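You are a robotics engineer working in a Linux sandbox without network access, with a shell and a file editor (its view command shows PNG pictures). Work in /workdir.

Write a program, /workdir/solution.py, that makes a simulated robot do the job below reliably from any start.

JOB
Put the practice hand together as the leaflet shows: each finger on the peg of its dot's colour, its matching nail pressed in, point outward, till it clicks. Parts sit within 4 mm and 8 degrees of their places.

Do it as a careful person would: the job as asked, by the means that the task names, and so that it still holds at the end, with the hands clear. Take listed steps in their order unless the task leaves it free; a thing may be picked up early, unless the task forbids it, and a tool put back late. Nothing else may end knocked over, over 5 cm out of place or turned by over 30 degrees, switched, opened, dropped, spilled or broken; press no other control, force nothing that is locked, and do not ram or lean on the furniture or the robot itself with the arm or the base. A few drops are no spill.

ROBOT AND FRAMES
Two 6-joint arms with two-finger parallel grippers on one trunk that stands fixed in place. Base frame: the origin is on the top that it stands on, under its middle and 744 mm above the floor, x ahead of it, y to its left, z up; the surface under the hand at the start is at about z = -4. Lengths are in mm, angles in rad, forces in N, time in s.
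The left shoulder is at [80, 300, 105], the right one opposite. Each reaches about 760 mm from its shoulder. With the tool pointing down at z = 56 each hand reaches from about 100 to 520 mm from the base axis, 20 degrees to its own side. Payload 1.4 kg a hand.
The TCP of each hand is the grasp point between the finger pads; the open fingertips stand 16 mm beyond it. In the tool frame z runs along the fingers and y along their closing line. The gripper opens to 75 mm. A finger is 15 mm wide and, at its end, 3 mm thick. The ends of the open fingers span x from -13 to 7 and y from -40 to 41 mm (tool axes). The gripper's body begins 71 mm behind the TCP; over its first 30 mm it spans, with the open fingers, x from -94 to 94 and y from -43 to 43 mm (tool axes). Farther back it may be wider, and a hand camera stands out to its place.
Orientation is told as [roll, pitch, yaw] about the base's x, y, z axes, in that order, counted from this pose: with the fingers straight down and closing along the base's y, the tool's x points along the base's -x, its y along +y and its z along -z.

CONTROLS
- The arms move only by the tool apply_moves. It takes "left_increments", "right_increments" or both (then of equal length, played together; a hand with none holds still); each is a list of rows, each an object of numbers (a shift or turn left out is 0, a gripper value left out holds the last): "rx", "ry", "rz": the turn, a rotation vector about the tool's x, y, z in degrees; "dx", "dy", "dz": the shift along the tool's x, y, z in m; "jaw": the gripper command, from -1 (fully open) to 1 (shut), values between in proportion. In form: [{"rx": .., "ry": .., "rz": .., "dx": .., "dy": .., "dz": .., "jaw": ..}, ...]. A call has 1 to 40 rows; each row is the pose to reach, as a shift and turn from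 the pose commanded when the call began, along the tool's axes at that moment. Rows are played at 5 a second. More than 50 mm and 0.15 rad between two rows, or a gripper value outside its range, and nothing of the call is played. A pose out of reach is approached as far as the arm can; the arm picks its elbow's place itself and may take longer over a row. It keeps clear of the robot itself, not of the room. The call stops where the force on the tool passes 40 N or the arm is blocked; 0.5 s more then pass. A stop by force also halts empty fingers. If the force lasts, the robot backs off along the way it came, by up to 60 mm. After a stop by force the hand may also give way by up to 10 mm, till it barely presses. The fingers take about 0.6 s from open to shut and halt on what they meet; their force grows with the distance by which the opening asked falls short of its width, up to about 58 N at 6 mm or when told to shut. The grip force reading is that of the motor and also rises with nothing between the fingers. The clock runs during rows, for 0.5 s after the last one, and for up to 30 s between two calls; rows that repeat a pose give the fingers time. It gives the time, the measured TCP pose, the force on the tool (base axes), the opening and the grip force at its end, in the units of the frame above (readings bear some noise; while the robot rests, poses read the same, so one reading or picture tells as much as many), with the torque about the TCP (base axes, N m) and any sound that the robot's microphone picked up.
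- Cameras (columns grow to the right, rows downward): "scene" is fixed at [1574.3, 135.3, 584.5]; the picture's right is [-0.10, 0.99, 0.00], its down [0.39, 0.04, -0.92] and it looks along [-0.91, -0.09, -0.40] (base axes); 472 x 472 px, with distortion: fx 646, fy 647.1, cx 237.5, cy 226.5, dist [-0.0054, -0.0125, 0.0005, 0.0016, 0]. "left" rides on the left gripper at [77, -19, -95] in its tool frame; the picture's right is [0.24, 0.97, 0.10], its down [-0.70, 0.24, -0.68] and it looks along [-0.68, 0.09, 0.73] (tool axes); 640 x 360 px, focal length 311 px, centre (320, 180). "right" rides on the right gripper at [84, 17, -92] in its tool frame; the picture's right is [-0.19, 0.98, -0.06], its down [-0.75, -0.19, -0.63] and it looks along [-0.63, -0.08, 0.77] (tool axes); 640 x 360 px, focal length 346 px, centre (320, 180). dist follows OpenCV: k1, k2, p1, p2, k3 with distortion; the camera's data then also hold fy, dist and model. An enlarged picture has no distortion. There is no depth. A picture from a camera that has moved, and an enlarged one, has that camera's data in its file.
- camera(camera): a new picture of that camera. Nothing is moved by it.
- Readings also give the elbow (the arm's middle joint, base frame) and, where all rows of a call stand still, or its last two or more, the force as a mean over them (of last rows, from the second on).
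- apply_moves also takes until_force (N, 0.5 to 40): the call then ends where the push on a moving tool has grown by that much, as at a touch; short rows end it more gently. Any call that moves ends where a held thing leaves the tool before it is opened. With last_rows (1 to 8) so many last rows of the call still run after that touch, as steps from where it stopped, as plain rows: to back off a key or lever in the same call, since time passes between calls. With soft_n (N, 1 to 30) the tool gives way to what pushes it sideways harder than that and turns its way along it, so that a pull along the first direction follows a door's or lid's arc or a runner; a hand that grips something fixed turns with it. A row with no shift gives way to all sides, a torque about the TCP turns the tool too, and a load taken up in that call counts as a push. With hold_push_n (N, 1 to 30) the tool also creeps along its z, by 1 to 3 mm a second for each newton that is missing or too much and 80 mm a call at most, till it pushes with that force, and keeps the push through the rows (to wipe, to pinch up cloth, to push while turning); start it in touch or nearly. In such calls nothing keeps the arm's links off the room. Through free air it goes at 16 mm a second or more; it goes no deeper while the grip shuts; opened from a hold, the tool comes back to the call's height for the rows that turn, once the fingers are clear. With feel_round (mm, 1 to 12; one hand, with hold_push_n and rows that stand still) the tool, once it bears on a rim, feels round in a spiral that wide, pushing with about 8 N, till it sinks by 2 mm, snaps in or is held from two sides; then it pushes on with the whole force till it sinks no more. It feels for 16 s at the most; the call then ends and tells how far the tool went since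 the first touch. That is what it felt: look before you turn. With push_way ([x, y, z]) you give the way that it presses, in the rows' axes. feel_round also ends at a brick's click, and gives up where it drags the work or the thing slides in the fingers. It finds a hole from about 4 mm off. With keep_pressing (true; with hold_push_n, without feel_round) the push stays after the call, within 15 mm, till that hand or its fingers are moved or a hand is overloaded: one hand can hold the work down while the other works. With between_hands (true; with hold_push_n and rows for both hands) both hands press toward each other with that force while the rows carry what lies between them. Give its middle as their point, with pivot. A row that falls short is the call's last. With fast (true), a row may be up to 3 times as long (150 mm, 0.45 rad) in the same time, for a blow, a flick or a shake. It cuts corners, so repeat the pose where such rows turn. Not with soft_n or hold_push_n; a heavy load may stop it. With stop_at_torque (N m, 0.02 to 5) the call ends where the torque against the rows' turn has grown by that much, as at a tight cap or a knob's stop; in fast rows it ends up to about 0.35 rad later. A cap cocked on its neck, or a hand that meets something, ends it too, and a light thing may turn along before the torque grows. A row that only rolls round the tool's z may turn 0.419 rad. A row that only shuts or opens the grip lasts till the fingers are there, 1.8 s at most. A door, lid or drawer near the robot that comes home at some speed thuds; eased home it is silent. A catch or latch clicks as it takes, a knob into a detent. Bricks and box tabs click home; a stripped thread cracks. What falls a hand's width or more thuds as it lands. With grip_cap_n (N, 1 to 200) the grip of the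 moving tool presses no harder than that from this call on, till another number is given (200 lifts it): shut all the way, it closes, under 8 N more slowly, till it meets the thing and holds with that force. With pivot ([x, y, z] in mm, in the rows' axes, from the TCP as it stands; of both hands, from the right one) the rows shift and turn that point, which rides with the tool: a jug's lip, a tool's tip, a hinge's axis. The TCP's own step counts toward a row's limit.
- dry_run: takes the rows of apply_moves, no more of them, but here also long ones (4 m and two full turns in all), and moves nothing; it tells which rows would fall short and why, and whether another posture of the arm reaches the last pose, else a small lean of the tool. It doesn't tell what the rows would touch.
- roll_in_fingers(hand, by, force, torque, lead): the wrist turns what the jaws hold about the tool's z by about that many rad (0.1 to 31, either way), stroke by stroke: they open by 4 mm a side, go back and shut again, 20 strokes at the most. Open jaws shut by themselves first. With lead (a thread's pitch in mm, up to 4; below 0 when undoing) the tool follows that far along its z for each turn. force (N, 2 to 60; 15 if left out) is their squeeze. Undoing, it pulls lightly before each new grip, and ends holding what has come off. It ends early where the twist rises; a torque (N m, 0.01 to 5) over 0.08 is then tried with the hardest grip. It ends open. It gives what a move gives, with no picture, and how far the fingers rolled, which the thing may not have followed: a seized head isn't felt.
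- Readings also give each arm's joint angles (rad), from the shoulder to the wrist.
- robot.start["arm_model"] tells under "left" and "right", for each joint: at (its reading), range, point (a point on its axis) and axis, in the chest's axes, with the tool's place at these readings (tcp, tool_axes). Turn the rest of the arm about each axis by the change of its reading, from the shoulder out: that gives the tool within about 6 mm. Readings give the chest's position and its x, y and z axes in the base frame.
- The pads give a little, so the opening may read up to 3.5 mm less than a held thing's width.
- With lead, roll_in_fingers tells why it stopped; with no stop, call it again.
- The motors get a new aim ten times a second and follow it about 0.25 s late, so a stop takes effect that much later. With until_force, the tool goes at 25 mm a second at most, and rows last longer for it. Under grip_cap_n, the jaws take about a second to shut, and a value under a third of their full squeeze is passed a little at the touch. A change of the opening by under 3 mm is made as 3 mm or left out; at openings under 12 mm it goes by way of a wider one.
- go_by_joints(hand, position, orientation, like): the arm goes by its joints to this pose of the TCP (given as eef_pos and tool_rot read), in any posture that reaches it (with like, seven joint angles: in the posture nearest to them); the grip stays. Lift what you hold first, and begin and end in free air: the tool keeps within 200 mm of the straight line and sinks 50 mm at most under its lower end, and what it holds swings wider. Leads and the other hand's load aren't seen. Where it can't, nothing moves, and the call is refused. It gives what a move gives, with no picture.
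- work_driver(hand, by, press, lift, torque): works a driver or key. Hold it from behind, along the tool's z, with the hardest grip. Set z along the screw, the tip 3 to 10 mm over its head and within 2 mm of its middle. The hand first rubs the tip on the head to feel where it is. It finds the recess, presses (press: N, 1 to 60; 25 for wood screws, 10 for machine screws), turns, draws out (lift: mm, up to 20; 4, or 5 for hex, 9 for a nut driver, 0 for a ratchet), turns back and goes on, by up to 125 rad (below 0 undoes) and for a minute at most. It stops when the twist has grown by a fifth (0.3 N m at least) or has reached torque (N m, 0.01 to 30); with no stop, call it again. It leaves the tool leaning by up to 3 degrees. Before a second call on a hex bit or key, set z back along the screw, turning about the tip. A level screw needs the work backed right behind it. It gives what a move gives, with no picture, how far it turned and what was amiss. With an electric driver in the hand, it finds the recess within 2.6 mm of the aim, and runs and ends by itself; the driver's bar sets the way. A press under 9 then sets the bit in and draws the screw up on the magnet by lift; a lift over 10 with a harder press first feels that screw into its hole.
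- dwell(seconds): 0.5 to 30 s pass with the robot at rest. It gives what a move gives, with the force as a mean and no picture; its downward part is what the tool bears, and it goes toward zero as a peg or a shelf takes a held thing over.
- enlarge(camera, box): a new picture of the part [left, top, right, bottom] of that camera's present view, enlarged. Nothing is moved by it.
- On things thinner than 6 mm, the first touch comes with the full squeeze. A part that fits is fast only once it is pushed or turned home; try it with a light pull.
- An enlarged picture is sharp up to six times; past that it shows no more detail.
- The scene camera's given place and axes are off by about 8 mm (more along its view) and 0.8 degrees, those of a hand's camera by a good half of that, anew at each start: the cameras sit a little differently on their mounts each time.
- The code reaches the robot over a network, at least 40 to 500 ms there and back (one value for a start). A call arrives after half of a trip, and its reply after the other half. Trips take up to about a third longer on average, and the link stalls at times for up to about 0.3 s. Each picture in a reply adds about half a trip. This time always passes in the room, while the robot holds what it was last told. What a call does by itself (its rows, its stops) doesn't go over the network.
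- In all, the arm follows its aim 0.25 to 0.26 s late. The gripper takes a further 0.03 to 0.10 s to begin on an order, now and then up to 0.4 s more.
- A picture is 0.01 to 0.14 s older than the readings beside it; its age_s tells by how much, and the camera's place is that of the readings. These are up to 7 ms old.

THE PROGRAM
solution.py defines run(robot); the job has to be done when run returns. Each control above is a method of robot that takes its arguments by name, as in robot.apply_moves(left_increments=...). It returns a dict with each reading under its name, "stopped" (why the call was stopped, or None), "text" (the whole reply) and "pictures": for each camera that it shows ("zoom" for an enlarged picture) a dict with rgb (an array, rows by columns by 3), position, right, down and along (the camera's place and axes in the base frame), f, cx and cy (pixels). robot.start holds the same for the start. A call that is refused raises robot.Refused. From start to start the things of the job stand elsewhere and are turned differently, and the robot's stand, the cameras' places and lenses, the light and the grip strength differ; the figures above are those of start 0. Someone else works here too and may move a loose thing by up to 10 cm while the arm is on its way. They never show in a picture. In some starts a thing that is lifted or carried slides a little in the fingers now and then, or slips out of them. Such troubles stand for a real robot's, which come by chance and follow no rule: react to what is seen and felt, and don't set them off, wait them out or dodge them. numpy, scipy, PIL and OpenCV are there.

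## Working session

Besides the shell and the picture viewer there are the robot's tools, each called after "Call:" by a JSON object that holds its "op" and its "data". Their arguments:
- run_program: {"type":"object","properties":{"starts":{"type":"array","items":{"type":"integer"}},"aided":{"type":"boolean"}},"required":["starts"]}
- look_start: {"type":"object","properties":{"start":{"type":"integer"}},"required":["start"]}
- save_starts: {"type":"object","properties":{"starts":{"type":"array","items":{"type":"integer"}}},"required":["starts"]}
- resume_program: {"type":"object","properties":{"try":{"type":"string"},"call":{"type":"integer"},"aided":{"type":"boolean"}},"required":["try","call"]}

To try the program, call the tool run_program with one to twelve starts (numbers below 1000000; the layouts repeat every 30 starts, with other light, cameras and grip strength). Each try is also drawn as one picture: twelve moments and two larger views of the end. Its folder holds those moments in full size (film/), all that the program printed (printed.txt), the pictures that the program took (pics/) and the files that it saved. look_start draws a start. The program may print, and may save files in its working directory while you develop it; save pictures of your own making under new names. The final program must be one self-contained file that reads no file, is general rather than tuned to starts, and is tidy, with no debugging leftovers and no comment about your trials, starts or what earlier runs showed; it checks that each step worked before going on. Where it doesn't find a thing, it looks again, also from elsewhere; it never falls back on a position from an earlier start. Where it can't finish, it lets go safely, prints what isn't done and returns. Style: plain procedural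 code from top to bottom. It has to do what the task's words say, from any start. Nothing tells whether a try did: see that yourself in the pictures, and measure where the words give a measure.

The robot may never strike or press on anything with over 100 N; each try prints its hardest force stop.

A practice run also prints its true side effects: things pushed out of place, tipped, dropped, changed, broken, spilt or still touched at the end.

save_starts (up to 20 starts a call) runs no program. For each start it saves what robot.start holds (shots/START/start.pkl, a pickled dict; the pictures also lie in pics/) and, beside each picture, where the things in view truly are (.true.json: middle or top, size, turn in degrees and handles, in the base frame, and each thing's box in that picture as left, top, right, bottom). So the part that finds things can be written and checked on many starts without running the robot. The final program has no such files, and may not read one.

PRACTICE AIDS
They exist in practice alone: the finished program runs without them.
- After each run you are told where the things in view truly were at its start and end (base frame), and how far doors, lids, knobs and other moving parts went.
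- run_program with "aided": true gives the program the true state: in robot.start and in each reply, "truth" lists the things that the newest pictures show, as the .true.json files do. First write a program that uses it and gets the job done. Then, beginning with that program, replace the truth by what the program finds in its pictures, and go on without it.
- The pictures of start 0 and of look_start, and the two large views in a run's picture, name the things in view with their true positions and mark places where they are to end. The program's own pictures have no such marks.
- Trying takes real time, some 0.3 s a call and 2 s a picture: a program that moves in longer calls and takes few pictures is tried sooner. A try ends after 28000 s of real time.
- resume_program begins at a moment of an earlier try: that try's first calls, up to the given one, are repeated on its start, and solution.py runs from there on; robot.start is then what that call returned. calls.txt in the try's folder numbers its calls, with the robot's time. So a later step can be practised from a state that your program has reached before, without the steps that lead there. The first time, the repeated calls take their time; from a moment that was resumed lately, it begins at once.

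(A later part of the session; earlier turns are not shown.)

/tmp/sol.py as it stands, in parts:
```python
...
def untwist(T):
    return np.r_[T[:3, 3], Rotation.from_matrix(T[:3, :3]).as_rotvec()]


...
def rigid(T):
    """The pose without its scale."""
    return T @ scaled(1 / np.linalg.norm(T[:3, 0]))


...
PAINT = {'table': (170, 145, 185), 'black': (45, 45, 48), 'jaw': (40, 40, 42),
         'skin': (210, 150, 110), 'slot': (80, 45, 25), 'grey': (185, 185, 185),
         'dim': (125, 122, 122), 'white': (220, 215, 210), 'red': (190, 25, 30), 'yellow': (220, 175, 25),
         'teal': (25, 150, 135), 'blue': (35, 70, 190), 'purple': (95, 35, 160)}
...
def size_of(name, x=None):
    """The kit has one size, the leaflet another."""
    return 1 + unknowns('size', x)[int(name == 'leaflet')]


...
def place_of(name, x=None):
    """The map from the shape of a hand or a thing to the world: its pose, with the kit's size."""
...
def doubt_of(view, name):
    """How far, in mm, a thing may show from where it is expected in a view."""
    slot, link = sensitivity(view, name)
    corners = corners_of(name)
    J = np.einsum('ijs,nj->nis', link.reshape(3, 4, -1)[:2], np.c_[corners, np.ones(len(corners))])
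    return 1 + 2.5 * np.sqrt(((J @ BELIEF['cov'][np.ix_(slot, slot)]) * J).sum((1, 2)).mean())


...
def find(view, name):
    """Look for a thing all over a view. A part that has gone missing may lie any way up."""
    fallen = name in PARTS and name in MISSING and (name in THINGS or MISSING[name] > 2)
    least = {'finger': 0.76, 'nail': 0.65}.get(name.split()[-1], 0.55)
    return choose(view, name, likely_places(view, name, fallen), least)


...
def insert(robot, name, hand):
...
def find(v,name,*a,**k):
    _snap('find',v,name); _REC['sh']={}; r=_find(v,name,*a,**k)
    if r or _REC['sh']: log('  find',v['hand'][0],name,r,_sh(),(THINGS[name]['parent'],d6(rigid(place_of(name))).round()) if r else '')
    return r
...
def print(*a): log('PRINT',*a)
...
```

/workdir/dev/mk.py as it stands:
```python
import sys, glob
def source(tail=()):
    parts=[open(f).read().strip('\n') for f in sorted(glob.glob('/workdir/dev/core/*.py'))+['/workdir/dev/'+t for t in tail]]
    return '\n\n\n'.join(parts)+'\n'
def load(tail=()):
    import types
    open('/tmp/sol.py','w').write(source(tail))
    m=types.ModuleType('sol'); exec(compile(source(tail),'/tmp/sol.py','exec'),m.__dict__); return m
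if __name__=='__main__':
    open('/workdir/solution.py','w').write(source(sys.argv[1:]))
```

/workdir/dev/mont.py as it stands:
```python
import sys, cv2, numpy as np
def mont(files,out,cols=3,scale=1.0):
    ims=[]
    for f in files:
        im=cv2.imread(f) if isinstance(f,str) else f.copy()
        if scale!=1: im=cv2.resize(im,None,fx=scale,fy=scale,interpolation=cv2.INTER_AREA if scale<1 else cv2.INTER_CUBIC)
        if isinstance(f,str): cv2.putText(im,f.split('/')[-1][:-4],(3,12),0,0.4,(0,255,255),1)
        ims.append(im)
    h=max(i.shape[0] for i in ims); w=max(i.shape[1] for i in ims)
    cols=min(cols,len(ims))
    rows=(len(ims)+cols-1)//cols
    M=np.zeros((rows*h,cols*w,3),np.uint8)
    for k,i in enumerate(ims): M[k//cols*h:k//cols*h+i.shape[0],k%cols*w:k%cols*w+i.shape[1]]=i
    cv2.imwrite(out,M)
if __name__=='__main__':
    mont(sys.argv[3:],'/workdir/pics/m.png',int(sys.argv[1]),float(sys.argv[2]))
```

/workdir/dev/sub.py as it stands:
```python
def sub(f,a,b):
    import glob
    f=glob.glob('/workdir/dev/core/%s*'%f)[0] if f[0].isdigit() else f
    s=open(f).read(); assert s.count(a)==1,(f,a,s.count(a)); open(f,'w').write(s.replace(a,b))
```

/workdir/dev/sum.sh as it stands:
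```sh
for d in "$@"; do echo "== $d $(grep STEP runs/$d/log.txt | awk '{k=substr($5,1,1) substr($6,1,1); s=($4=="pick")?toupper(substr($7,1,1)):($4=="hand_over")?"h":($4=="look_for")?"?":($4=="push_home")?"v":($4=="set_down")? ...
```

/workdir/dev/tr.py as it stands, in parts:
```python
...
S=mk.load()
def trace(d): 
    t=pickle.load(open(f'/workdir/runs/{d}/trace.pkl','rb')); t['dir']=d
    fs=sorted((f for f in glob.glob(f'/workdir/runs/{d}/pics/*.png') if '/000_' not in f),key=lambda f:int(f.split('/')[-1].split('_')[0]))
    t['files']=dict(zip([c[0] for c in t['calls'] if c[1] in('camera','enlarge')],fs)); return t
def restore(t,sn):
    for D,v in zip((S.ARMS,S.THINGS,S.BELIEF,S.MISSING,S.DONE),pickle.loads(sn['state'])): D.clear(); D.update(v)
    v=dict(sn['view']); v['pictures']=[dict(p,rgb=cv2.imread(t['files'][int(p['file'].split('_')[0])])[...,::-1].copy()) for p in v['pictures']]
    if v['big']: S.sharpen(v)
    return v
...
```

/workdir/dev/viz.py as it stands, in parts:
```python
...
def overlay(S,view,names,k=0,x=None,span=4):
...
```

Call:
{"op": "run_program", "data": {"starts": [30,33,57,40,37,43,46,49,51,55], "aided": true}}

```text
start 30: the program ran to its end; ended at 915 s after 783 calls; force stops 0; side effects: none; picture: runs/021_start30/film.png
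truly, at the start (base frame, mm): practice hand board middle [409.0, 93.0, 21.0], turned 30.0 degrees; practice thumb middle [602.0, -81.0, 5.0], turned 118.0 degrees; practice index finger middle [396.0, -149.0, 5.0], turned 17.0 degrees; practice middle finger middle [763.0, -98.0, 5.0], turned 114.0 degrees; practice ring finger middle [588.0, -211.0, 5.0], turned -71.0 degrees; practice little finger middle [715.0, -202.0, 5.0], turned 18.0 degrees; red false nail middle [174.0, -19.0, 13.0], turned 173.0 degrees; yellow false nail middle [165.0, -87.0, 13.0], turned 173.0 degrees; teal false nail middle [182.0, 48.0, 13.0], turned 173.0 degrees; blue false nail middle [126.0, -48.0, 13.0], turned 173.0 degrees; purple false nail middle [134.0, 20.0, 13.0], turned 173.0 degrees; leaflet middle [444.0, -374.0, 123.0], turned 175.0 degrees; nail holder middle [151.0, -21.0, 4.0], turned 173.0 degrees
truly, at the end (base frame, mm): practice hand board middle [409.0, 93.0, 21.0], turned 30.0 degrees; practice thumb middle [602.0, -81.0, 5.0], turned 118.0 degrees; practice index finger middle [396.0, -149.0, 5.0], turned 17.0 degrees; practice middle finger middle [763.0, -96.0, 5.0], turned 111.0 degrees; practice ring finger middle [430.0, 58.0, 17.0], turned 34.0 degrees; practice little finger middle [715.0, -202.0, 5.0], turned 18.0 degrees; red false nail middle [174.0, -19.0, 13.0], turned 173.0 degrees; yellow false nail middle [165.0, -87.0, 13.0], turned 173.0 degrees; teal false nail middle [182.0, 48.0, 13.0], turned 173.0 degrees; blue false nail middle [126.0, -48.0, 13.0], turned 173.0 degrees; purple false nail middle [134.0, 20.0, 13.0], turned 173.0 degrees; leaflet middle [444.0, -374.0, 123.0], turned 175.0 degrees
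1 done 783 calls 1124 s

start 33: the program ran to its end; ended at 821 s after 721 calls; force stops 0; side effects: none; picture: runs/021_start33/film.png
truly, at the start (base frame, mm): practice hand board middle [375.0, -111.0, 22.0], turned -13.0 degrees; practice thumb middle [552.0, -222.0, 7.0], turned 123.0 degrees; practice index finger middle [518.0, 117.0, 7.0], turned 27.0 degrees; practice middle finger middle [510.0, 3.0, 7.0], turned 73.0 degrees; practice ring finger middle [587.0, -119.0, 7.0], turned 57.0 degrees; practice little finger middle [677.0, -226.0, 7.0], turned -176.0 degrees; red false nail middle [183.0, -77.0, 14.0], turned -168.0 degrees; yellow false nail middle [197.0, -144.0, 14.0], turned -168.0 degrees; teal false nail middle [169.0, -9.0, 14.0], turned -168.0 degrees; blue false nail middle [146.0, -120.0, 14.0], turned -168.0 degrees; purple false nail middle [132.0, -52.0, 14.0], turned -168.0 degrees; leaflet middle [424.0, -371.0, 121.0], turned 173.0 degrees; nail holder middle [162.0, -86.0, 6.0], turned -168.0 degrees
truly, at the end (base frame, mm): practice hand board middle [376.0, -111.0, 22.0], turned -13.0 degrees; practice thumb middle [552.0, -222.0, 7.0], turned 123.0 degrees; practice index finger middle [365.0, 125.0, 7.0], turned 117.0 degrees; practice middle finger middle [368.0, -155.0, 18.0], turned -8.0 degrees; practice ring finger middle [338.0, -141.0, 18.0], turned -22.0 degrees; practice little finger middle [677.0, -226.0, 7.0], turned -176.0 degrees; red false nail middle [183.0, -77.0, 14.0], turned -168.0 degrees; yellow false nail middle [197.0, -144.0, 14.0], turned -168.0 degrees; teal false nail middle [169.0, -9.0, 14.0], turned -168.0 degrees; blue false nail middle [146.0, -120.0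, 14.0], turned -168.0 degrees; purple false nail middle [132.0, -52.0, 14.0], turned -168.0 degrees; leaflet middle [424.0, -371.0, 121.0], turned 173.0 degrees
2 done 721 calls 988 s

start 57: the program ran to its end; ended at 615 s after 519 calls; force stops 0; side effects: none; picture: runs/021_start57/film.png
truly, at the start (base frame, mm): practice hand board middle [384.0, -129.0, 19.0], turned 180.0 degrees; practice thumb middle [402.0, 69.0, 3.0], turned -4.0 degrees; practice index finger middle [602.0, -96.0, 3.0], turned 152.0 degrees; practice middle finger middle [684.0, -50.0, 3.0], turned 52.0 degrees; practice ring finger middle [649.0, -197.0, 3.0], turned -100.0 degrees; practice little finger middle [536.0, 180.0, 3.0], turned 28.0 degrees; leaflet middle [362.0, -384.0, 123.0], turned 174.0 degrees; nail holder middle [204.0, 27.0, 2.0], turned 171.0 degrees
truly, at the end (base frame, mm): practice hand board middle [384.0, -129.0, 19.0], turned 180.0 degrees; practice thumb middle [402.0, 69.0, 3.0], turned -4.0 degrees; practice index finger middle [602.0, -96.0, 3.0], turned 152.0 degrees; practice middle finger middle [684.0, -50.0, 3.0], turned 52.0 degrees; practice ring finger middle [384.0, -87.0, 15.0], turned -177.0 degrees; practice little finger middle [536.0, 180.0, 3.0], turned 28.0 degrees; red false nail middle [227.0, 28.0, 11.0], turned 171.0 degrees; teal false nail middle [238.0, 97.0, 11.0], turned 171.0 degrees; blue false nail middle [177.0, 1.0, 11.0], turned 171.0 degrees; purple false nail middle [188.0, 70.0, 11.0], turned 171.0 degrees; leaflet middle [362.0, -384.0, 123.0], turned 174.0 degrees
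0 done 519 calls 677 s

start 40: the program ran to its end; ended at 1698 s after 1013 calls; force stops 0; side effects: none; picture: runs/021_start40/film.png
truly, at the start (base frame, mm): practice hand board middle [409.0, -70.0, 22.0], turned 138.0 degrees; practice thumb middle [117.0, 38.0, 6.0], turned 17.0 degrees; practice index finger middle [251.0, -229.0, 6.0], turned -106.0 degrees; practice middle finger middle [290.0, 78.0, 6.0], turned 171.0 degrees; practice ring finger middle [230.0, 179.0, 6.0], turned -176.0 degrees; practice little finger middle [352.0, 122.0, 6.0], turned 43.0 degrees; red false nail middle [560.0, -232.0, 14.0], turned -71.0 degrees; yellow false nail middle [630.0, -209.0, 14.0], turned -71.0 degrees; teal false nail middle [490.0, -256.0, 14.0], turned -71.0 degrees; blue false nail middle [610.0, -266.0, 14.0], turned -71.0 degrees; purple false nail middle [540.0, -290.0, 14.0], turned -71.0 degrees; nail holder middle [572.0, -254.0, 5.0], turned -71.0 degrees; leaflet middle [587.0, 97.0, 120.0], turned -44.0 degrees
truly, at the end (base frame, mm): practice hand board middle [362.0, -96.0, 22.0], turned 138.0 degrees; practice thumb middle [300.0, -73.0, 18.0], turned -170.0 degrees; practice index finger middle [361.0, -48.0, 18.0], turned 157.0 degrees; practice middle finger middle [395.0, -61.0, 18.0], turned 140.0 degrees; practice ring finger middle [414.0, -87.0, 18.0], turned 128.0 degrees; practice little finger middle [421.0, -121.0, 18.0], turned 112.0 degrees; red false nail middle [295.0, -43.0, 20.0], turned -170.0 degrees; yellow false nail middle [377.0, -13.0, 20.0], turned 158.0 degrees; teal false nail middle [424.0, -26.0, 20.0], turned 140.0 degrees; blue false nail middle [446.0, -62.0,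 20.0], turned 128.0 degrees; purple false nail middle [450.0, -109.0, 20.0], turned 112.0 degrees; nail holder middle [572.0, -256.0, 5.0], turned -72.0 degrees
10 done 1013 calls 2683 s

start 37: the program ran to its end; ended at 1098 s after 1000 calls; force stops 0; side effects: none; picture: runs/021_start37/film.png
truly, at the start (base frame, mm): practice hand board middle [311.0, 23.0, 19.0], turned 85.0 degrees; practice thumb middle [255.0, 230.0, 2.0], turned -135.0 degrees; practice index finger middle [476.0, 243.0, 2.0], turned 61.0 degrees; practice middle finger middle [316.0, 364.0, 2.0], turned 128.0 degrees; practice ring finger middle [357.0, 240.0, 2.0], turned 19.0 degrees; practice little finger middle [455.0, 154.0, 2.0], turned 65.0 degrees; red false nail middle [356.0, -184.0, 10.0], turned -117.0 degrees; yellow false nail middle [424.0, -219.0, 10.0], turned -117.0 degrees; teal false nail middle [289.0, -150.0, 10.0], turned -117.0 degrees; blue false nail middle [368.0, -245.0, 10.0], turned -117.0 degrees; purple false nail middle [300.0, -211.0, 10.0], turned -117.0 degrees; nail holder middle [350.0, -209.0, 1.0], turned -117.0 degrees; leaflet middle [619.0, 14.0, 123.0], turned -97.0 degrees
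truly, at the end (base frame, mm): practice hand board middle [311.0, 23.0, 19.0], turned 85.0 degrees; practice thumb middle [291.0, 88.0, 15.0], turned 137.0 degrees; practice index finger middle [350.0, 53.0, 15.0], turned 104.0 degrees; practice middle finger middle [360.0, 18.0, 15.0], turned 88.0 degrees; practice ring finger middle [118.0, 19.0, 2.0], turned 151.0 degrees; practice little finger middle [327.0, -41.0, 15.0], turned 60.0 degrees; red false nail middle [356.0, -185.0, 10.0], turned -117.0 degrees; yellow false nail middle [423.0, -219.0, 10.0], turned -117.0 degrees; teal false nail middle [406.0, 17.0, 18.0], turned 88.0 degrees; blue false nail middle [140.0, 56.0, 4.0], turned 147.0 degrees; purple false nail middle [300.0, -211.0, 10.0], turned -117.0 degrees; nail holder middle [349.0, -209.0, 1.0], turned -117.0 degrees
6 done 1000 calls 1503 s

start 43: the program ran to its end; ended at 798 s after 721 calls; force stops 0; side effects: none; picture: runs/021_start43/film.png
truly, at the start (base frame, mm): practice hand board middle [397.0, -102.0, 20.0], turned -97.0 degrees; practice thumb middle [420.0, 98.0, 4.0], turned -105.0 degrees; practice index finger middle [424.0, 221.0, 4.0], turned 94.0 degrees; practice middle finger middle [140.0, 12.0, 4.0], turned 39.0 degrees; practice ring finger middle [330.0, 131.0, 4.0], turned -118.0 degrees; practice little finger middle [206.0, -59.0, 4.0], turned 83.0 degrees; red false nail middle [391.0, -292.0, 12.0], turned -77.0 degrees; yellow false nail middle [463.0, -275.0, 12.0], turned -77.0 degrees; teal false nail middle [319.0, -309.0, 12.0], turned -77.0 degrees; blue false nail middle [438.0, -331.0, 12.0], turned -77.0 degrees; purple false nail middle [366.0, -348.0,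 12.0], turned -77.0 degrees; nail holder middle [401.0, -315.0, 3.0], turned -77.0 degrees; leaflet middle [636.0, -52.0, 118.0], turned -89.0 degrees
truly, at the end (base frame, mm): practice hand board middle [397.0, -102.0, 20.0], turned -97.0 degrees; practice thumb middle [415.0, -166.0, 16.0], turned -45.0 degrees; practice index finger middle [358.0, -130.0, 16.0], turned -77.0 degrees; practice middle finger middle [349.0, -97.0, 16.0], turned -92.0 degrees; practice ring finger middle [359.0, -65.0, 16.0], turned -106.0 degrees; practice little finger middle [383.0, -38.0, 16.0], turned -123.0 degrees; red false nail middle [394.0, -187.0, 20.0], turned -46.0 degrees; yellow false nail middle [320.0, -139.0, 18.0], turned -77.0 degrees; teal false nail middle [303.0, -96.0, 18.0], turned -92.0 degrees; blue false nail middle [319.0, -53.0, 18.0], turned -106.0 degrees; purple false nail middle [356.0, -21.0, 18.0], turned -122.0 degrees; nail holder middle [403.0, -319.0, 3.0], turned -76.0 degrees
10 done 721 calls 1017 s

start 46: the program ran to its end; ended at 1002 s after 918 calls; force stops 0; side effects: none; picture: runs/021_start46/film.png
truly, at the start (base frame, mm): practice hand board middle [248.0, -138.0, 16.0], turned 100.0 degrees; practice thumb middle [468.0, -120.0, 1.0], turned -97.0 degrees; practice index finger middle [334.0, 140.0, 1.0], turned 65.0 degrees; practice middle finger middle [423.0, 44.0, 1.0], turned -67.0 degrees; practice ring finger middle [194.0, 87.0, 1.0], turned -44.0 degrees; practice little finger middle [414.0, 209.0, 1.0], turned 92.0 degrees; red false nail middle [318.0, -333.0, 8.0], turned -101.0 degrees; yellow false nail middle [387.0, -346.0, 8.0], turned -101.0 degrees; teal false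 nail middle [249.0, -320.0, 8.0], turned -101.0 degrees; blue false nail middle [344.0, -384.0, 8.0], turned -101.0 degrees; purple false nail middle [275.0, -371.0, 8.0], turned -101.0 degrees; nail holder middle [318.0, -356.0, 0.0], turned -101.0 degrees; leaflet middle [638.0, -188.0, 126.0], turned -85.0 degrees
truly, at the end (base frame, mm): practice hand board middle [248.0, -138.0, 16.0], turned 100.0 degrees; practice thumb middle [215.0, -85.0, 12.0], turned 152.0 degrees; practice index finger middle [275.0, -101.0, 12.0], turned 120.0 degrees; practice middle finger middle [293.0, -130.0, 12.0], turned 105.0 degrees; practice ring finger middle [291.0, -162.0, 12.0], turned 91.0 degrees; practice little finger middle [277.0, -191.0, 12.0], turned 74.0 degrees; red false nail middle [228.0, -60.0, 14.0], turned 152.0 degrees; yellow false nail middle [307.0, -83.0, 14.0], turned 120.0 degrees; teal false nail middle [334.0, -119.0, 14.0], turned 105.0 degrees; blue false nail middle [331.0, -161.0, 14.0], turned 91.0 degrees; purple false nail middle [306.0, -199.0, 14.0], turned 74.0 degrees; nail holder middle [314.0, -356.0, 0.0], turned -101.0 degrees
10 done 918 calls 1162 s

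start 49: the program ran to its end; ended at 1165 s after 1070 calls; force stops 1, the hardest at 40 N; side effects: none; picture: runs/021_start49/film.png
truly, at the start (base frame, mm): practice hand board middle [344.0, 45.0, 23.0], turned 90.0 degrees; practice thumb middle [129.0, 199.0, 7.0], turned -65.0 degrees; practice index finger middle [404.0, 236.0, 7.0], turned 20.0 degrees; practice middle finger middle [337.0, 235.0, 7.0], turned 3.0 degrees; practice ring finger middle [276.0, 211.0, 7.0], turned -170.0 degrees; practice little finger middle [454.0, 376.0, 7.0], turned -129.0 degrees; red false nail middle [256.0, -158.0, 15.0], turned -107.0 degrees; yellow false nail middle [325.0, -179.0, 15.0], turned -107.0 degrees; teal false nail middle [187.0, -138.0, 15.0], turned -107.0 degrees; blue false nail middle [277.0, -213.0, 15.0], turned -107.0 degrees; purple false nail middle [208.0, -193.0, 15.0], turned -107.0 degrees; nail holder middle [253.0, -182.0, 6.0], turned -107.0 degrees; leaflet middle [581.0, 6.0, 124.0], turned -95.0 degrees
truly, at the end (base frame, mm): practice hand board middle [344.0, 45.0, 23.0], turned 90.0 degrees; practice thumb middle [319.0, 105.0, 19.0], turned 143.0 degrees; practice index finger middle [377.0, 77.0, 19.0], turned 110.0 degrees; practice middle finger middle [390.0, 45.0, 19.0], turned 93.0 degrees; practice ring finger middle [384.0, 14.0, 19.0], turned 82.0 degrees; practice little finger middle [364.0, -14.0, 19.0], turned 67.0 degrees; red false nail middle [337.0, 128.0, 21.0], turned 142.0 degrees; yellow false nail middle [413.0, 90.0, 21.0], turned 111.0 degrees; teal false nail middle [434.0, 47.0, 21.0], turned 91.0 degrees; blue false nail middle [424.0, 8.0, 21.0], turned 81.0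 degrees; purple false nail middle [393.0, -26.0, 21.0], turned 64.0 degrees; nail holder middle [255.0, -182.0, 6.0], turned -107.0 degrees
10 done 1070 calls 1375 s

start 51: the program ran to its end; ended at 925 s after 732 calls; force stops 0; side effects: none; picture: runs/021_start51/film.png
truly, at the start (base frame, mm): practice hand board middle [349.0, -12.0, 20.0], turned 9.0 degrees; practice thumb middle [256.0, 213.0, 5.0], turned 50.0 degrees; practice index finger middle [266.0, 296.0, 5.0], turned -32.0 degrees; practice middle finger middle [468.0, 246.0, 5.0], turned -88.0 degrees; practice ring finger middle [522.0, 354.0, 5.0], turned 138.0 degrees; practice little finger middle [376.0, 197.0, 5.0], turned 5.0 degrees; red false nail middle [414.0, -194.0, 12.0], turned -86.0 degrees; yellow false nail middle [481.0, -189.0, 12.0], turned -86.0 degrees; teal false nail middle [347.0, -199.0, 12.0], turned -86.0 degrees; blue false nail middle [450.0, -235.0, 12.0], turned -86.0 degrees; purple false nail middle [383.0, -240.0, 12.0], turned -86.0 degrees; nail holder middle [419.0, -215.0, 4.0], turned -86.0 degrees; leaflet middle [666.0, 37.0, 128.0], turned -84.0 degrees
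truly, at the end (base frame, mm): practice hand board middle [349.0, -12.0, 20.0], turned 9.0 degrees; practice thumb middle [400.0, 19.0, 16.0], turned 62.0 degrees; practice index finger middle [384.0, -39.0, 16.0], turned 28.0 degrees; practice middle finger middle [356.0, -55.0, 16.0], turned 12.0 degrees; practice ring finger middle [327.0, -53.0, 16.0], turned 1.0 degrees; practice little finger middle [297.0, -40.0, 16.0], turned -16.0 degrees; red false nail middle [413.0, -190.0, 14.0], turned -85.0 degrees; yellow false nail middle [480.0, -185.0, 12.0], turned -84.0 degrees; teal false nail middle [403.0, -205.0, 5.0], turned -163.0 degrees; blue false nail middle [451.0, -232.0, 12.0], turned -84.0 degrees; purple false nail middle [384.0, -238.0, 12.0], turned -85.0 degrees; nail holder middle [419.0, -213.0, 4.0], turned -84.0 degrees
5 done 732 calls 1041 s

start 55: the program ran to its end; ended at 582 s after 563 calls; force stops 0; side effects: none; picture: runs/021_start55/film.png
truly, at the start (base frame, mm): practice hand board middle [382.0, -6.0, 16.0], turned -87.0 degrees; practice thumb middle [116.0, -67.0, 1.0], turned 88.0 degrees; practice index finger middle [325.0, 198.0, 1.0], turned 81.0 degrees; practice middle finger middle [386.0, 145.0, 1.0], turned 140.0 degrees; practice ring finger middle [195.0, 17.0, 1.0], turned 21.0 degrees; practice little finger middle [307.0, 369.0, 1.0], turned -71.0 degrees; red false nail middle [290.0, -173.0, 8.0], turned -73.0 degrees; yellow false nail middle [354.0, -154.0, 8.0], turned -73.0 degrees; teal false nail middle [225.0, -192.0, 8.0], turned -73.0 degrees; purple false nail middle [270.0, -225.0, 8.0], turned -73.0 degrees; nail holder middle [300.0, -193.0, 0.0], turned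 -73.0 degrees; leaflet middle [610.0, -21.0, 116.0], turned -89.0 degrees
truly, at the end (base frame, mm): practice hand board middle [382.0, -7.0, 16.0], turned -87.0 degrees; practice thumb middle [408.0, -62.0, 12.0], turned -34.0 degrees; practice index finger middle [352.0, -38.0, 12.0], turned -69.0 degrees; practice middle finger middle [339.0, -10.0, 12.0], turned -82.0 degrees; practice ring finger middle [344.0, 20.0, 12.0], turned -96.0 degrees; practice little finger middle [361.0, 48.0, 12.0], turned -114.0 degrees; red false nail middle [393.0, -84.0, 14.0], turned -33.0 degrees; yellow false nail middle [319.0, -51.0, 14.0], turned -68.0 degrees; teal false nail middle [298.0, -15.0, 14.0], turned -83.0 degrees; blue false nail middle [306.0, 24.0, 14.0], turned -97.0 degrees; purple false nail middle [334.0, 60.0, 14.0], turned -113.0 degrees; nail holder middle [297.0, -194.0, 0.0], turned -73.0 degrees
10 done 563 calls 806 s
```

```bash
cd /workdir && N=14 bash dev/sum.sh 021_start{30,57,33,37,51}
```

```text
== 021_start30  tf:R_Liv bf:R?????????????R?R?R?R?R????R???????????
 84 78.2 measure l tef:45 NOT teal finger
 107 104.2 measure r hoh:22 NOT holder
 107 104.2 measure r yef:19 NOT yellow finger
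 143 147.1 measure r hoh:49 NOT holder
 177 176.4 measure l hoh:31 NOT holder
 177 176.4 measure l tef:16 NOT teal finger
 189 192.1 measure r bob:20 NOT board
 212 210.2 measure r hoh:39 NOT holder
 267 266.5 measure r tef:60 NOT teal finger
 270 271.9 measure r tef:14 NOT teal finger
 316 324.0 PRINT the teal finger is not home yet
 337 352.9 measure r blf:0 NOT blue finger
 337 352.9 PRINT the blue finger is not where it was
 350 361.6 measure r blf:0 NOT blue finger
== 021_start57  tf:R_Rivvvvvvvvvvvvvv
 75 84.5 measure l yef:33 NOT yellow finger
 126 160.2 measure l ref:34 NOT red finger
 229 280.4 measure r tef:61 NOT teal finger
 232 288.2 measure r tef:65 NOT teal finger
 281 341.9 PRINT the teal finger is not home yet
 297 360.4 PRINT the teal finger is not home yet
 313 378.8 PRINT the teal finger is not home yet
 332 399.8 PRINT the teal finger is not home yet
 348 417.9 PRINT the teal finger is not home yet
 368 439.5 PRINT the teal finger is not home yet
 384 457.7 PRINT the teal finger is not home yet
 401 476.8 PRINT the teal finger is not home yet
 417 495.2 PRINT the teal finger is not home yet
 437 516.8 PRINT the teal finger is not home yet
== 021_start33  tf:L_?L_Ri bf:R_?L_Ri yf:R?????L_?L_?L_?L_?L_?L_?L_?L_?L_
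 10 8.4 measure r rir:22 NOT right
 12 10.0 measure r rir:19 NOT right
 15 11.6 measure r rir:3 NOT right
 72 65.8 measure r puf:8 NOT purple finger
 95 88.5 measure r lel:45 NOT leaflet
 108 105.8 measure l yef:12 NOT yellow finger
 108 105.8 measure l puf:18 NOT purple finger
 119 114.3 measure l hoh:48 NOT holder
 119 114.3 measure l puf:29 NOT purple finger
 135 138.2 measure l tef:34 NOT teal finger
 135 138.2 PRINT the teal finger does not show in the jaws
 144 149.4 measure l tef:55 NOT teal finger
 144 149.4 PRINT the teal finger is not where it was
 238 258.9 PRINT the blue finger does not show in the jaws
== 021_start37  tf:L??L?Li bf:Li yf:Li pf:Liii rf:Li? tn:Riv bn:Rii__??R?Ri???????????????????????????????_
 98 96.3 measure r tef:28 NOT teal finger
 98 96.3 measure r yef:37 NOT yellow finger
 129 144.5 measure l tef:33 NOT teal finger
 129 144.5 PRINT the teal finger is not where it was
 142 151.1 measure l bob:0 NOT board
 142 151.1 measure l lel:42 NOT leaflet
 142 151.1 measure l blf:49 NOT blue finger
 142 151.1 measure l yef:27 NOT yellow finger
 142 151.1 measure l tef:45 NOT teal finger
 157 170.7 measure l tef:44 NOT teal finger
 157 170.7 PRINT the teal finger is not where it was
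 170 177.2 measure l tef:49 NOT teal finger
 189 202.9 measure l tef:69 NOT teal finger
 316 329.6 PRINT the purple finger has not gone into its seat
== 021_start51  tf:L_Ri bf:Li yf:L??????L_Ri pf:Li rf:Li? tn:Ri???RRRRRRRRRRRR
 97 107.8 measure l tef:24 NOT teal finger
 97 107.8 measure l yef:20 NOT yellow finger
 124 144.5 measure l tef:58 NOT teal finger
 197 249.4 measure l blf:59 NOT blue finger
 219 280.2 measure l yef:0 NOT yellow finger
 219 280.2 PRINT the yellow finger is not where it was
 232 290.6 measure l yef:0 NOT yellow finger
 243 300.8 measure l bob:47 NOT board
 243 300.8 measure l yef:0 NOT yellow finger
 257 322.7 measure r lel:28 NOT leaflet
 257 322.7 measure r puf:6 NOT purple finger
 257 322.7 measure r yef:0 NOT yellow finger
 269 342.7 measure l yef:0 NOT yellow finger
 281 357.7 measure l puf:4 NOT purple finger
```

```bash
cd /workdir && N=14 bash dev/sum.sh 021_start{40,43,46,49,55}
```

```text
== 021_start40  tf:Ri?i bf:Ri yf:R_Ri pf:L_Ri rf:Ri?? tn:R_Ri_?Ri bn:R_?L?LL?L?L?L?L?L?L?L_Ri yn:R_?Li pn:R_Ri rn:R_Ri :I
 85 105.0 measure r tef:14 NOT teal finger
 132 178.6 PRINT the board is not where it was
 144 188.2 measure r bob:0 NOT board
 390 519.9 measure r blf:0 NOT blue finger
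 402 537.5 measure r bob:46 NOT board
 402 537.5 measure r blf:28 NOT blue finger
 449 609.2 measure r ten:61 NOT teal nail
 449 609.2 PRINT the teal nail does not show in the jaws
 492 675.0 measure r ten:51 NOT teal nail
 498 681.2 measure r ten:49 bob:99 tef:97 yef:93 puf:99 blf:100 NOT teal nail
 528 723.4 measure r bln:61 NOT blue nail
 531 732.7 measure r bln:65 NOT blue nail
 539 743.5 measure r bln:44 NOT blue nail
 539 743.5 PRINT the blue nail is not where it was
== 021_start43  tf:R_?Ri bf:Li yf:L?L_R?Ri pf:Ri rf:L_Ri? tn:Ri bn:Ri yn:Riv pn:Ri rn:Riv :I
 126 134.9 PRINT the teal finger does not show in the jaws
 238 265.3 TEXT ['stopped in row 6 (left hand): the held thing left the tool; the commanded pose is now the measured one'] stopped
 238 265.3 PRINT the left arm stopped: stopped in row 6 (left hand): the held thing left the tool; the commanded pose is now the m
 252 273.9 measure l lel:36 NOT leaflet
 284 318.7 measure r yef:5 NOT yellow finger
 284 318.7 PRINT the yellow finger is not where it was
 298 331.4 measure l yef:0 NOT yellow finger
 318 363.1 measure r yef:55 NOT yellow finger
 583 651.3 PRINT the yellow nail is not home yet
 680 755.6 PRINT the red nail is not home yet
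== 021_start46  tf:L_Ri bf:L??L_Ri yf:Li pf:L_Ri rf:R_Ri? tn:R_Ri bn:R_Ri yn:R_Li pn:R_Ri rn:R_Ri :I
 64 72.6 measure r puf:42 NOT purple finger
 268 308.8 measure l blf:47 NOT blue finger
 268 308.8 PRINT the blue finger is not where it was
 281 315.8 measure l blf:37 NOT blue finger
 292 323.4 measure l blf:46 NOT blue finger
 548 607.3 measure r blf:9 NOT blue finger
== 021_start49  tf:Lii bf:L_Li yf:Lii pf:L?L_Li rf:L_Li????? tn:R????Ri_Livv bn:R_Li yn:R_Li pn:Ri rn:Li :I
 52 56.5 measure r puf:28 NOT purple finger
 75 83.8 measure l puf:35 NOT purple finger
 87 100.4 measure l tef:14 NOT teal finger
 169 181.2 measure l yef:33 NOT yellow finger
 217 230.9 measure r puf:31 NOT purple finger
 228 238.0 measure r puf:36 NOT purple finger
 242 255.1 measure l puf:40 NOT purple finger
 288 299.9 PRINT the teal finger has not gone into its seat
 412 417.8 PRINT the yellow finger has not gone into its seat
 438 445.1 measure l puf:0 NOT purple finger
 438 445.1 PRINT the purple finger is not where it was
 451 454.2 measure l bob:29 NOT board
 451 454.2 measure l lel:37 NOT leaflet
 451 454.2 measure l puf:0 NOT purple finger
== 021_start55  tf:Li bf:R?Ri yf:Li pf:Li rf:L_Ri? tn:Ri bn:Ri yn:Ri pn:Ri rn:Ri :I
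 141 144.1 measure r blf:0 NOT blue finger
 141 144.1 PRINT the blue finger is not where it was
 155 156.5 measure l yef:36 NOT yellow finger
 155 156.5 measure l blf:0 NOT blue finger
```

```bash
cd /workdir && cat dev/tr.py | head -60; grep -E "teal|tef|blue|blf" runs/021_start30/log.txt | head -40 | cut -c1-170
```

```text
import mk,pickle,cv2,glob,numpy as np,viz
from mont import mont
np.set_printoptions(precision=2,suppress=True,linewidth=200)
S=mk.load()
def trace(d): 
    t=pickle.load(open(f'/workdir/runs/{d}/trace.pkl','rb')); t['dir']=d
    fs=sorted((f for f in glob.glob(f'/workdir/runs/{d}/pics/*.png') if '/000_' not in f),key=lambda f:int(f.split('/')[-1].split('_')[0]))
    t['files']=dict(zip([c[0] for c in t['calls'] if c[1] in('camera','enlarge')],fs)); return t
def restore(t,sn):
    for D,v in zip((S.ARMS,S.THINGS,S.BELIEF,S.MISSING,S.DONE),pickle.loads(sn['state'])): D.clear(); D.update(v)
    v=dict(sn['view']); v['pictures']=[dict(p,rgb=cv2.imread(t['files'][int(p['file'].split('_')[0])])[...,::-1].copy()) for p in v['pictures']]
    if v['big']: S.sharpen(v)
    return v
def snap(t,n,k=0): return [s for s in t['snaps'] if s['n']==n and s['kind']!='plan'][k]
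if __name__=='__main__':
    import sys; t=trace(sys.argv[1]); ims=[]
    for n in map(int,sys.argv[3:]):
        sn=snap(t,n); v=restore(t,sn)
        if v['big']: ims.append(cv2.resize(viz.overlay(S,v,list(S.THINGS)),(640,360),interpolation=cv2.INTER_AREA)); continue
        names,a,k=sn['args']; print(n,S.measure(v,names,*a,**k)); ims+=[viz.overlay(S,v,names,j) for j in range(len(v['pictures']))]
    mont(ims,'/workdir/pics/m.png',2 if len(ims)<5 else 4,float(sys.argv[2]))
  27   19.1   find l teal finger False tef:21 
  27   19.1   find l blue finger False blf:13 
  50   42.2   find r teal finger True tef:38 (None, array([ 723., -117.,   -0.,    0.,    0.,  114.]))
  50   42.2   find r blue finger False blf:30 
  61   51.7   find r teal finger True tef:5 (None, array([ 617., -204.,   -0.,   -0.,   -0.,  -72.]))
  61   51.7   find r blue finger True blf:16 (None, array([ 610., -206.,    0.,   -0.,   -0.,  -72.]))
  73   68.7   find l teal finger False tef:2 
  73   68.7   find l blue finger False blf:6 
  84   78.2   measure l tef:45 NOT teal finger cam [ 0.  0. -0.] [ 0.  0.  0.  0.  0. -0.]
  84   78.2   find l teal finger False tef:34 
  84   78.2   measure l blf:95  cam [-0.2 -0.2 -0.1] [-0.1  0.5  0.   0.   0.   0. ]
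  96   94.4   measure r tef:50  cam [-0.1 -0.1  0.2] [ 0.   0.5 -0.   0.  -0.  -0.1]
  96   94.4   measure r blf:97  cam [ 0.  -0.2  0.3] [-0.2  0.3 -0.   0.  -0.   0. ]
 107  104.2   find r teal finger False tef:0 
 107  104.2   find r blue finger False blf:20 
 131  132.3   find l teal finger False tef:11 
 131  132.3   find l blue finger False blf:8 
 143  147.1   measure r tef:51  cam [-0.1 -0.  -0.1] [ 0.1 -0.  -0.   0.  -0.  -0. ]
 143  147.1   measure r blf:88  cam [-0.2  0.1 -0.4] [-0.1 -0.1 -0.  -0.  -0.   0. ]
 166  167.9   find l teal finger False tef:7 
 166  167.9   find l blue finger False blf:5 
 177  176.4   measure l tef:16 NOT teal finger cam [ 0. -0.  0.] [-0. -0.  0.  0.  0.  0.]
 177  176.4   find l teal finger False tef:19 
 177  176.4   measure l blf:87  cam [-0.1 -0.1  0. ] [ 0.  0.  0.  0.  0. -0.]
 189  192.1   measure r tef:51  cam [-0.  -0.  -0.1] [ 0.1  0.1 -0.   0.   0.  -0. ]
 189  192.1   measure r blf:91  cam [-0.  0.  0.] [-0.1  0.   0.   0.   0.   0.1]
 200  200.8   find r teal finger False tef:17 
 200  200.8   find r blue finger False blf:18 
 212  210.2   find r teal finger False tef:26 
 212  210.2   find r blue finger False blf:15 
 223  216.8   find r teal finger False tef:0 
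 223  216.8   find r blue finger False blf:11 
 248  241.4 STEP pick teal finger right [  0.  -11.2   5.3] p24 r0 k0 t None
 253  254.9   measure r tef:93  cam [0.1 1.9 0.1] [-1.2 -4.  -0.1 -0.  -0.   0.4]
 258  258.2   measure r tef:62  cam [-0.   0.6 -0.1] [ 1.9 -0.3 -0.  -0.  -0.  -0.4]
 267  266.5   measure r tef:60 NOT teal finger cam [0. 0. 0.] [ 0.  0.  0. -0.  0.  0.]
 267  266.5   choose teal finger True [ -0.3 -15.7   6.8] p25 r2 k0 t
 267  266.5 STEP set_down teal finger right [ -0.3 -15.7   6.8] p25 r2 k0 t [259.   7.   0.   0.   0.  18.]
 270  271.9   measure r tef:14 NOT teal finger cam [0. 0. 0.] [ 0.  0.  0. -0.  0. -0.]
 270  271.9   choose teal finger True [ -0.3 -16.4  14.4] p3 r0 k0 t
```

```bash
cd /workdir && cat > /tmp/q.py <<'E'
import sys; sys.path.insert(0,'/workdir/dev')
from tr import *
t=trace('021_start30')
ims=[]
for n in (50,61):
    sn=[s for s in t['snaps'] if s['n']==n and s['args']=='teal finger'][0]; v=restore(t,sn)
    if 'teal finger' in S.THINGS: print('doubt',S.doubt_of(v,'teal finger'))
    f=S.fit; m=S.misfit
    def fit(*a,**k):
        r=f(*a,**k); print(n,S.untwist(S.rigid(S.place_of('teal finger',r[0])))*[1,1,1,57,57,57],r[2],'mis %.2f'%m(v,'teal finger',r[0]),S.size_of('board',r[0])); return r
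    S.fit=fit; S.find(v,'teal finger'); S.fit=f
    rgb=v['pictures'][0]['rgb']; pal=np.array(list(S.PAINT.values())+[(0,0,0)],np.uint8)
    ims+=[viz.overlay(S,v,['teal finger']),pal[v['kinds']]]
mont(ims,'/workdir/pics/m.png',2,0.45)
E
python3 /tmp/q.py; cat dev/viz.py dev/mont.py
```

```text
50 [ 378.82 -115.13   -0.      0.     -0.     15.45] {'teal finger': np.float64(0.2921739130434783)} mis 0.67 0.9433782568792548
50 [ 398.31 -180.72   -0.      0.      0.   -161.58] {'teal finger': np.float64(0.14971209213051825)} mis 0.62 0.9433544787314061
50 [ 547.36 -219.93    0.      0.      0.    102.08] {'teal finger': np.float64(0.3805147058823528)} mis 0.23 0.9433803706111061
50 [ 608.14 -204.38   -0.     -0.      0.    -72.08] {'teal finger': np.float64(0.955602536997886)} mis 0.29 0.9434445876639816
50 [ 722.81 -117.27   -0.      0.01    0.01  113.11] {'teal finger': np.float64(0.9443708609271518)} mis 0.14 0.9436618718868583
50 [781.88 -91.25  -0.    -0.     0.   -66.63] {'teal finger': np.float64(0.3116883116883117)} mis 0.38 0.943501385633704
doubt 12.759701946238476
61 [ 616.59 -203.43   -0.     -0.     -0.    -71.37] {'teal finger': np.float64(0.9931034482758622)} mis 0.08 0.9493054483655021
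61 [ 551.58 -223.11   -0.     -0.     -0.    104.82] {'teal finger': np.float64(0.3702359346642468)} mis 0.35 0.9492561620449448
61 [ 381.64 -124.81   -0.      0.     -0.     16.  ] {'teal finger': np.float64(0.29341317365269465)} mis 0.22 0.9492796153697449
61 [ 401.67 -191.38   -0.      0.     -0.   -162.05] {'teal finger': np.float64(0.10647181628392485)} mis 0.59 0.9492569584452466
import cv2,numpy as np
def overlay(S,view,names,k=0,x=None,span=4):
    p=view['pictures'][k]; im=p['rgb'][...,::-1].copy()
    bodies=list(names)+[o for o in [*S.HANDS,*S.THINGS] if o not in names]
    scene=S.scene_of(view,bodies,x)
    rows=S.outline(p,scene,len(names))
    if len(rows):
        o,c=S.edges(cv2.GaussianBlur(p['rgb'].astype('f4'),(0,0),.8),rows,span)
        for r,a,b in zip(rows,o,c):
            col=(0,0,255) if b==0 else (0,255,0) if abs(a)<1.5 else (255,255,0)
            u=r[3:5]; v=u+a*r[5:7]*(b>0)
            cv2.line(im,tuple(int(round(t)) for t in u),tuple(int(round(t)) for t in v),col,1)
    return im
import sys, cv2, numpy as np
def mont(files,out,cols=3,scale=1.0):
    ims=[]
    for f in files:
        im=cv2.imread(f) if isinstance(f,str) else f.copy()
        if scale!=1: im=cv2.resize(im,None,fx=scale,fy=scale,interpolation=cv2.INTER_AREA if scale<1 else cv2.INTER_CUBIC)
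        if isinstance(f,str): cv2.putText(im,f.split('/')[-1][:-4],(3,12),0,0.4,(0,255,255),1)
        ims.append(im)
    h=max(i.shape[0] for i in ims); w=max(i.shape[1] for i in ims)
    cols=min(cols,len(ims))
    rows=(len(ims)+cols-1)//cols
    M=np.zeros((rows*h,cols*w,3),np.uint8)
    for k,i in enumerate(ims): M[k//cols*h:k//cols*h+i.shape[0],k%cols*w:k%cols*w+i.shape[1]]=i
    cv2.imwrite(out,M)
if __name__=='__main__':
    mont(sys.argv[3:],'/workdir/pics/m.png',int(sys.argv[1]),float(sys.argv[2]))
```

View /workdir/pics/m.png

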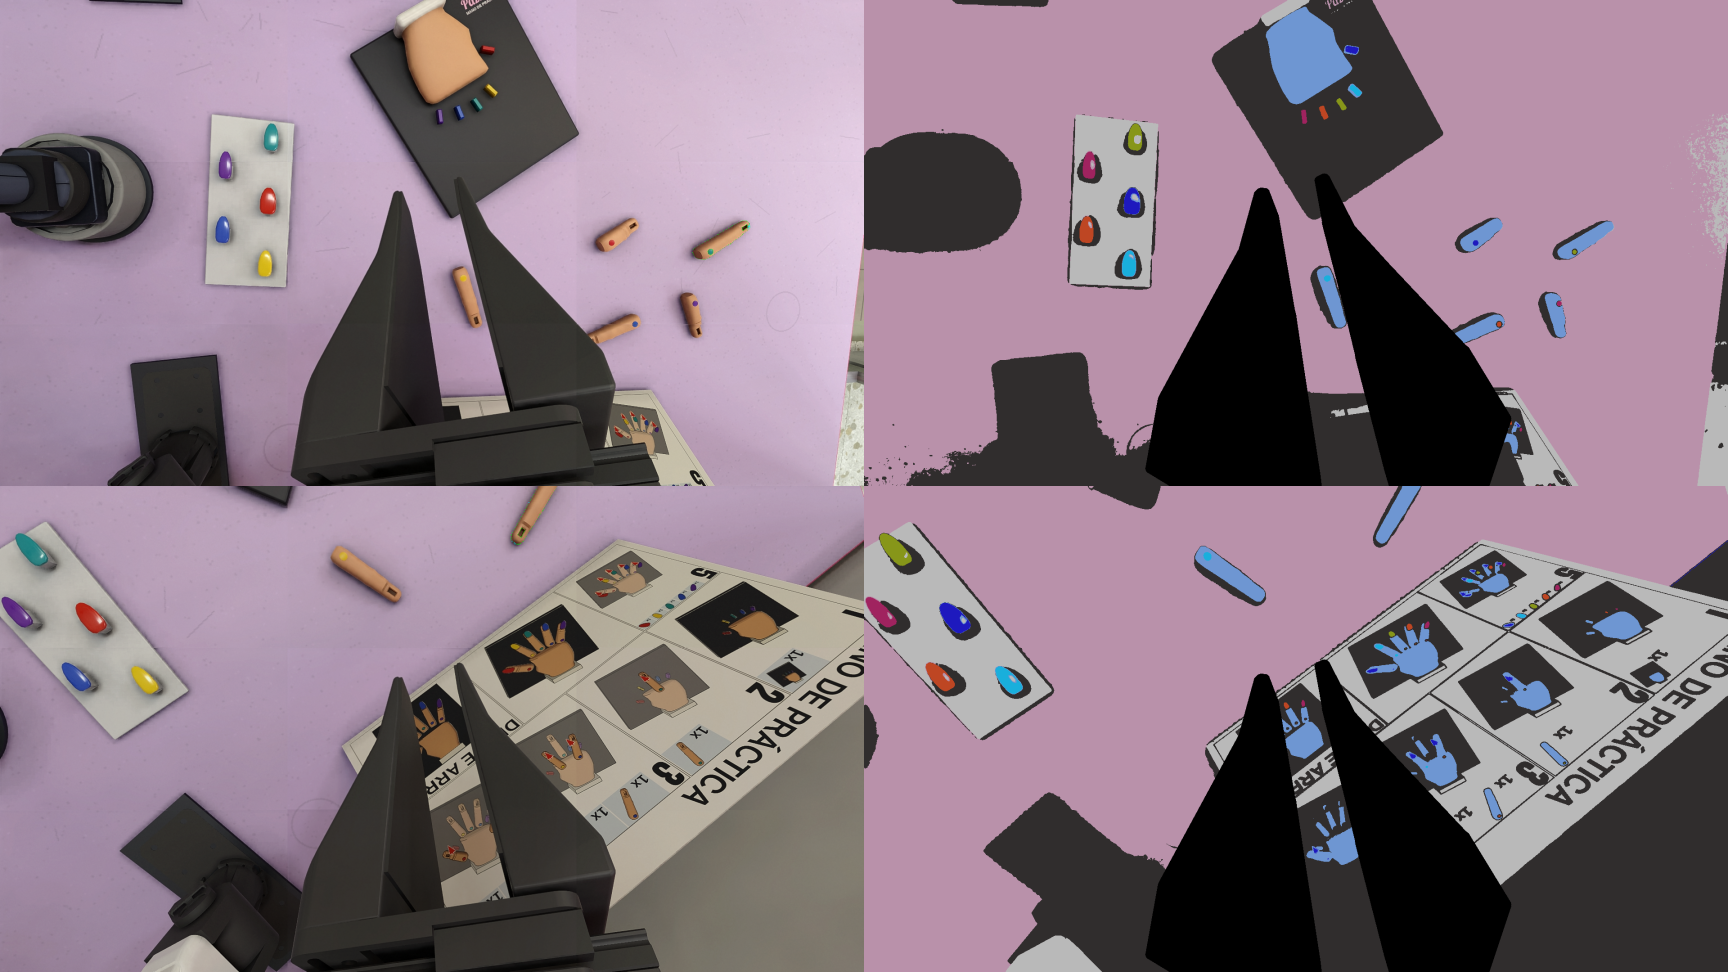

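```bash
cd /workdir && grep -E "teal f|tef" runs/021_start37/log.txt | grep -v False | head -16 | cut -c1-150; echo; grep -E "blue f|blf" runs/021_start46/log.txt | grep -v False | head -14 | cut -c1-150; echo;  grep -E "yellow f|yef" runs/021_start51/log.txt | grep -v False | head -14 | cut -c1-150
```

```text
  73   66.8   find l teal finger True tef:4 (None, array([340., 277.,  -0.,   0.,  -0.,  18.]))
  98   96.3   measure r tef:28 NOT teal finger cam [ 0. -0.  0.] [-0. -0. -0. -0.  0.  0.]
 125  133.4 STEP pick teal finger left [  0.  -14.7   5. ] p0 r0 k0 r None
 129  144.5   measure l tef:33 NOT teal finger cam [-0. -0.  0.] [-0.  0.  0. -0. -0. -0.]
 129  144.5 PRINT the teal finger is not where it was
 130  146.9 STEP look_for teal finger 0
 142  151.1   measure l tef:45 NOT teal finger cam [-0.  0.  0.] [ 0.  0.  0.  0. -0.  0.]
 142  151.1 STEP look_for teal finger 1
 153  161.5   measure l tef:54  cam [ 0.  0. -0.] [-0.5  0.5 -0.   0.   0.   0.4]
 153  161.5 STEP pick teal finger left [  0.  -15.6   5.1] p-8 r0 k0 r None
 157  170.7   measure l tef:44 NOT teal finger cam [0. 0. 0.] [-0.  0.  0.  0.  0.  0.]
 157  170.7 PRINT the teal finger is not where it was
 158  173.1 STEP look_for teal finger 0
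 170  177.2   measure l tef:49 NOT teal finger cam [ 0.  0. -0.] [ 0.  0. -0. -0.  0. -0.]
 170  177.2   find l teal finger True tef:24 (None, array([283., 341.,  -0.,   0.,  -0., 128.]))
 170  177.2 STEP pick teal finger left [  0.  -14.7   5. ] p0 r0 k0 r None

  27   19.5   find l blue finger True blf:23 (None, array([222., 108.,   0.,  -0.,   0., -44.]))
  52   57.3   measure r blf:96  cam [-0.1 -0.2 -0.2] [-0.3  0.  -0.   0.   0.   0.1]
  77   88.7   measure l blf:100  cam [1.5 0.2 3.5] [ 2.8 -0.1  0.   0.   0.  -0.2]
  89  105.6   measure l blf:100  cam [-0.1 -0.   0.1] [ 0.2  0.3  0.  -0.   0.   0.1]
 112  133.2   measure r blf:98  cam [ 0.1 -0.  -0.2] [ 0. -0. -0. -0.  0. -0.]
 125  150.8   measure l blf:93  cam [ 2.2 -0.5  0.9] [-0.6 -0.   0.  -0.  -0.  -0.1]
 136  157.8   measure l blf:100  cam [ 0.1 -0.1  0.1] [ 0.1 -0.1  0.   0.  -0.   0. ]
 173  201.2   measure r blf:100  cam [-0.1  0.  -0. ] [-0.1  0.   0.   0.   0.   0. ]
 187  218.9   find l blue finger True blf:53 (None, array([306., 151.,   0.,  -0.,   0.,  65.]))
 263  299.6 STEP pick blue finger left [  0.  -13.6   4.2] p0 r0 k0 r None
 268  308.8   measure l blf:47 NOT blue finger cam [-0.  0.  0.] [-0.  0.  0.  0. -0.  0.]
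 268  308.8 PRINT the blue finger is not where it was
 269  311.2 STEP look_for blue finger 0
 281  315.8   measure l blf:37 NOT blue finger cam [-0. -0.  0.] [ 0.  0. -0. -0. -0.  0.]

  50   56.4   find r yellow finger True yef:32 (None, array([491., 253.,   0.,   0.,  -0., -88.]))
  97  107.8   measure l yef:20 NOT yellow finger cam [0. 0. 0.] [ 0. -0.  0.  0. -0. -0.]
 215  272.7 STEP pick yellow finger left [  0.  -12.2   3.8] p8 r0 k0 t None
 219  280.2   measure l yef:0 NOT yellow finger cam [0. 0. 0.] [ 0.  0.  0.  0. -0. -0.]
 219  280.2 PRINT the yellow finger is not where it was
 220  283.4 STEP look_for yellow finger 0
 232  290.6   measure l yef:0 NOT yellow finger cam [-0.  0.  0.] [ 0.  0.  0.  0. -0. -0.]
 232  290.6 STEP look_for yellow finger 1
 243  300.8   measure l yef:0 NOT yellow finger cam [ 0. -0.  0.] [-0.  0. -0. -0.  0. -0.]
 243  300.8 STEP look_for yellow finger 2
 257  322.7   measure r yef:0 NOT yellow finger cam [0. 0. 0.] [ 0.  0.  0.  0. -0. -0.]
 257  322.7 STEP look_for yellow finger 3
 269  342.7   measure l yef:0 NOT yellow finger cam [0. 0. 0.] [ 0.  0.  0. -0.  0. -0.]
 269  342.7 STEP look_for yellow finger 4
```

```bash
cd /workdir && python3 dev/tr.py 021_start33 0.75 10 15 135 144 238
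```

```text
10 []
15 []
135 []
144 []
238 ['blue finger']
```

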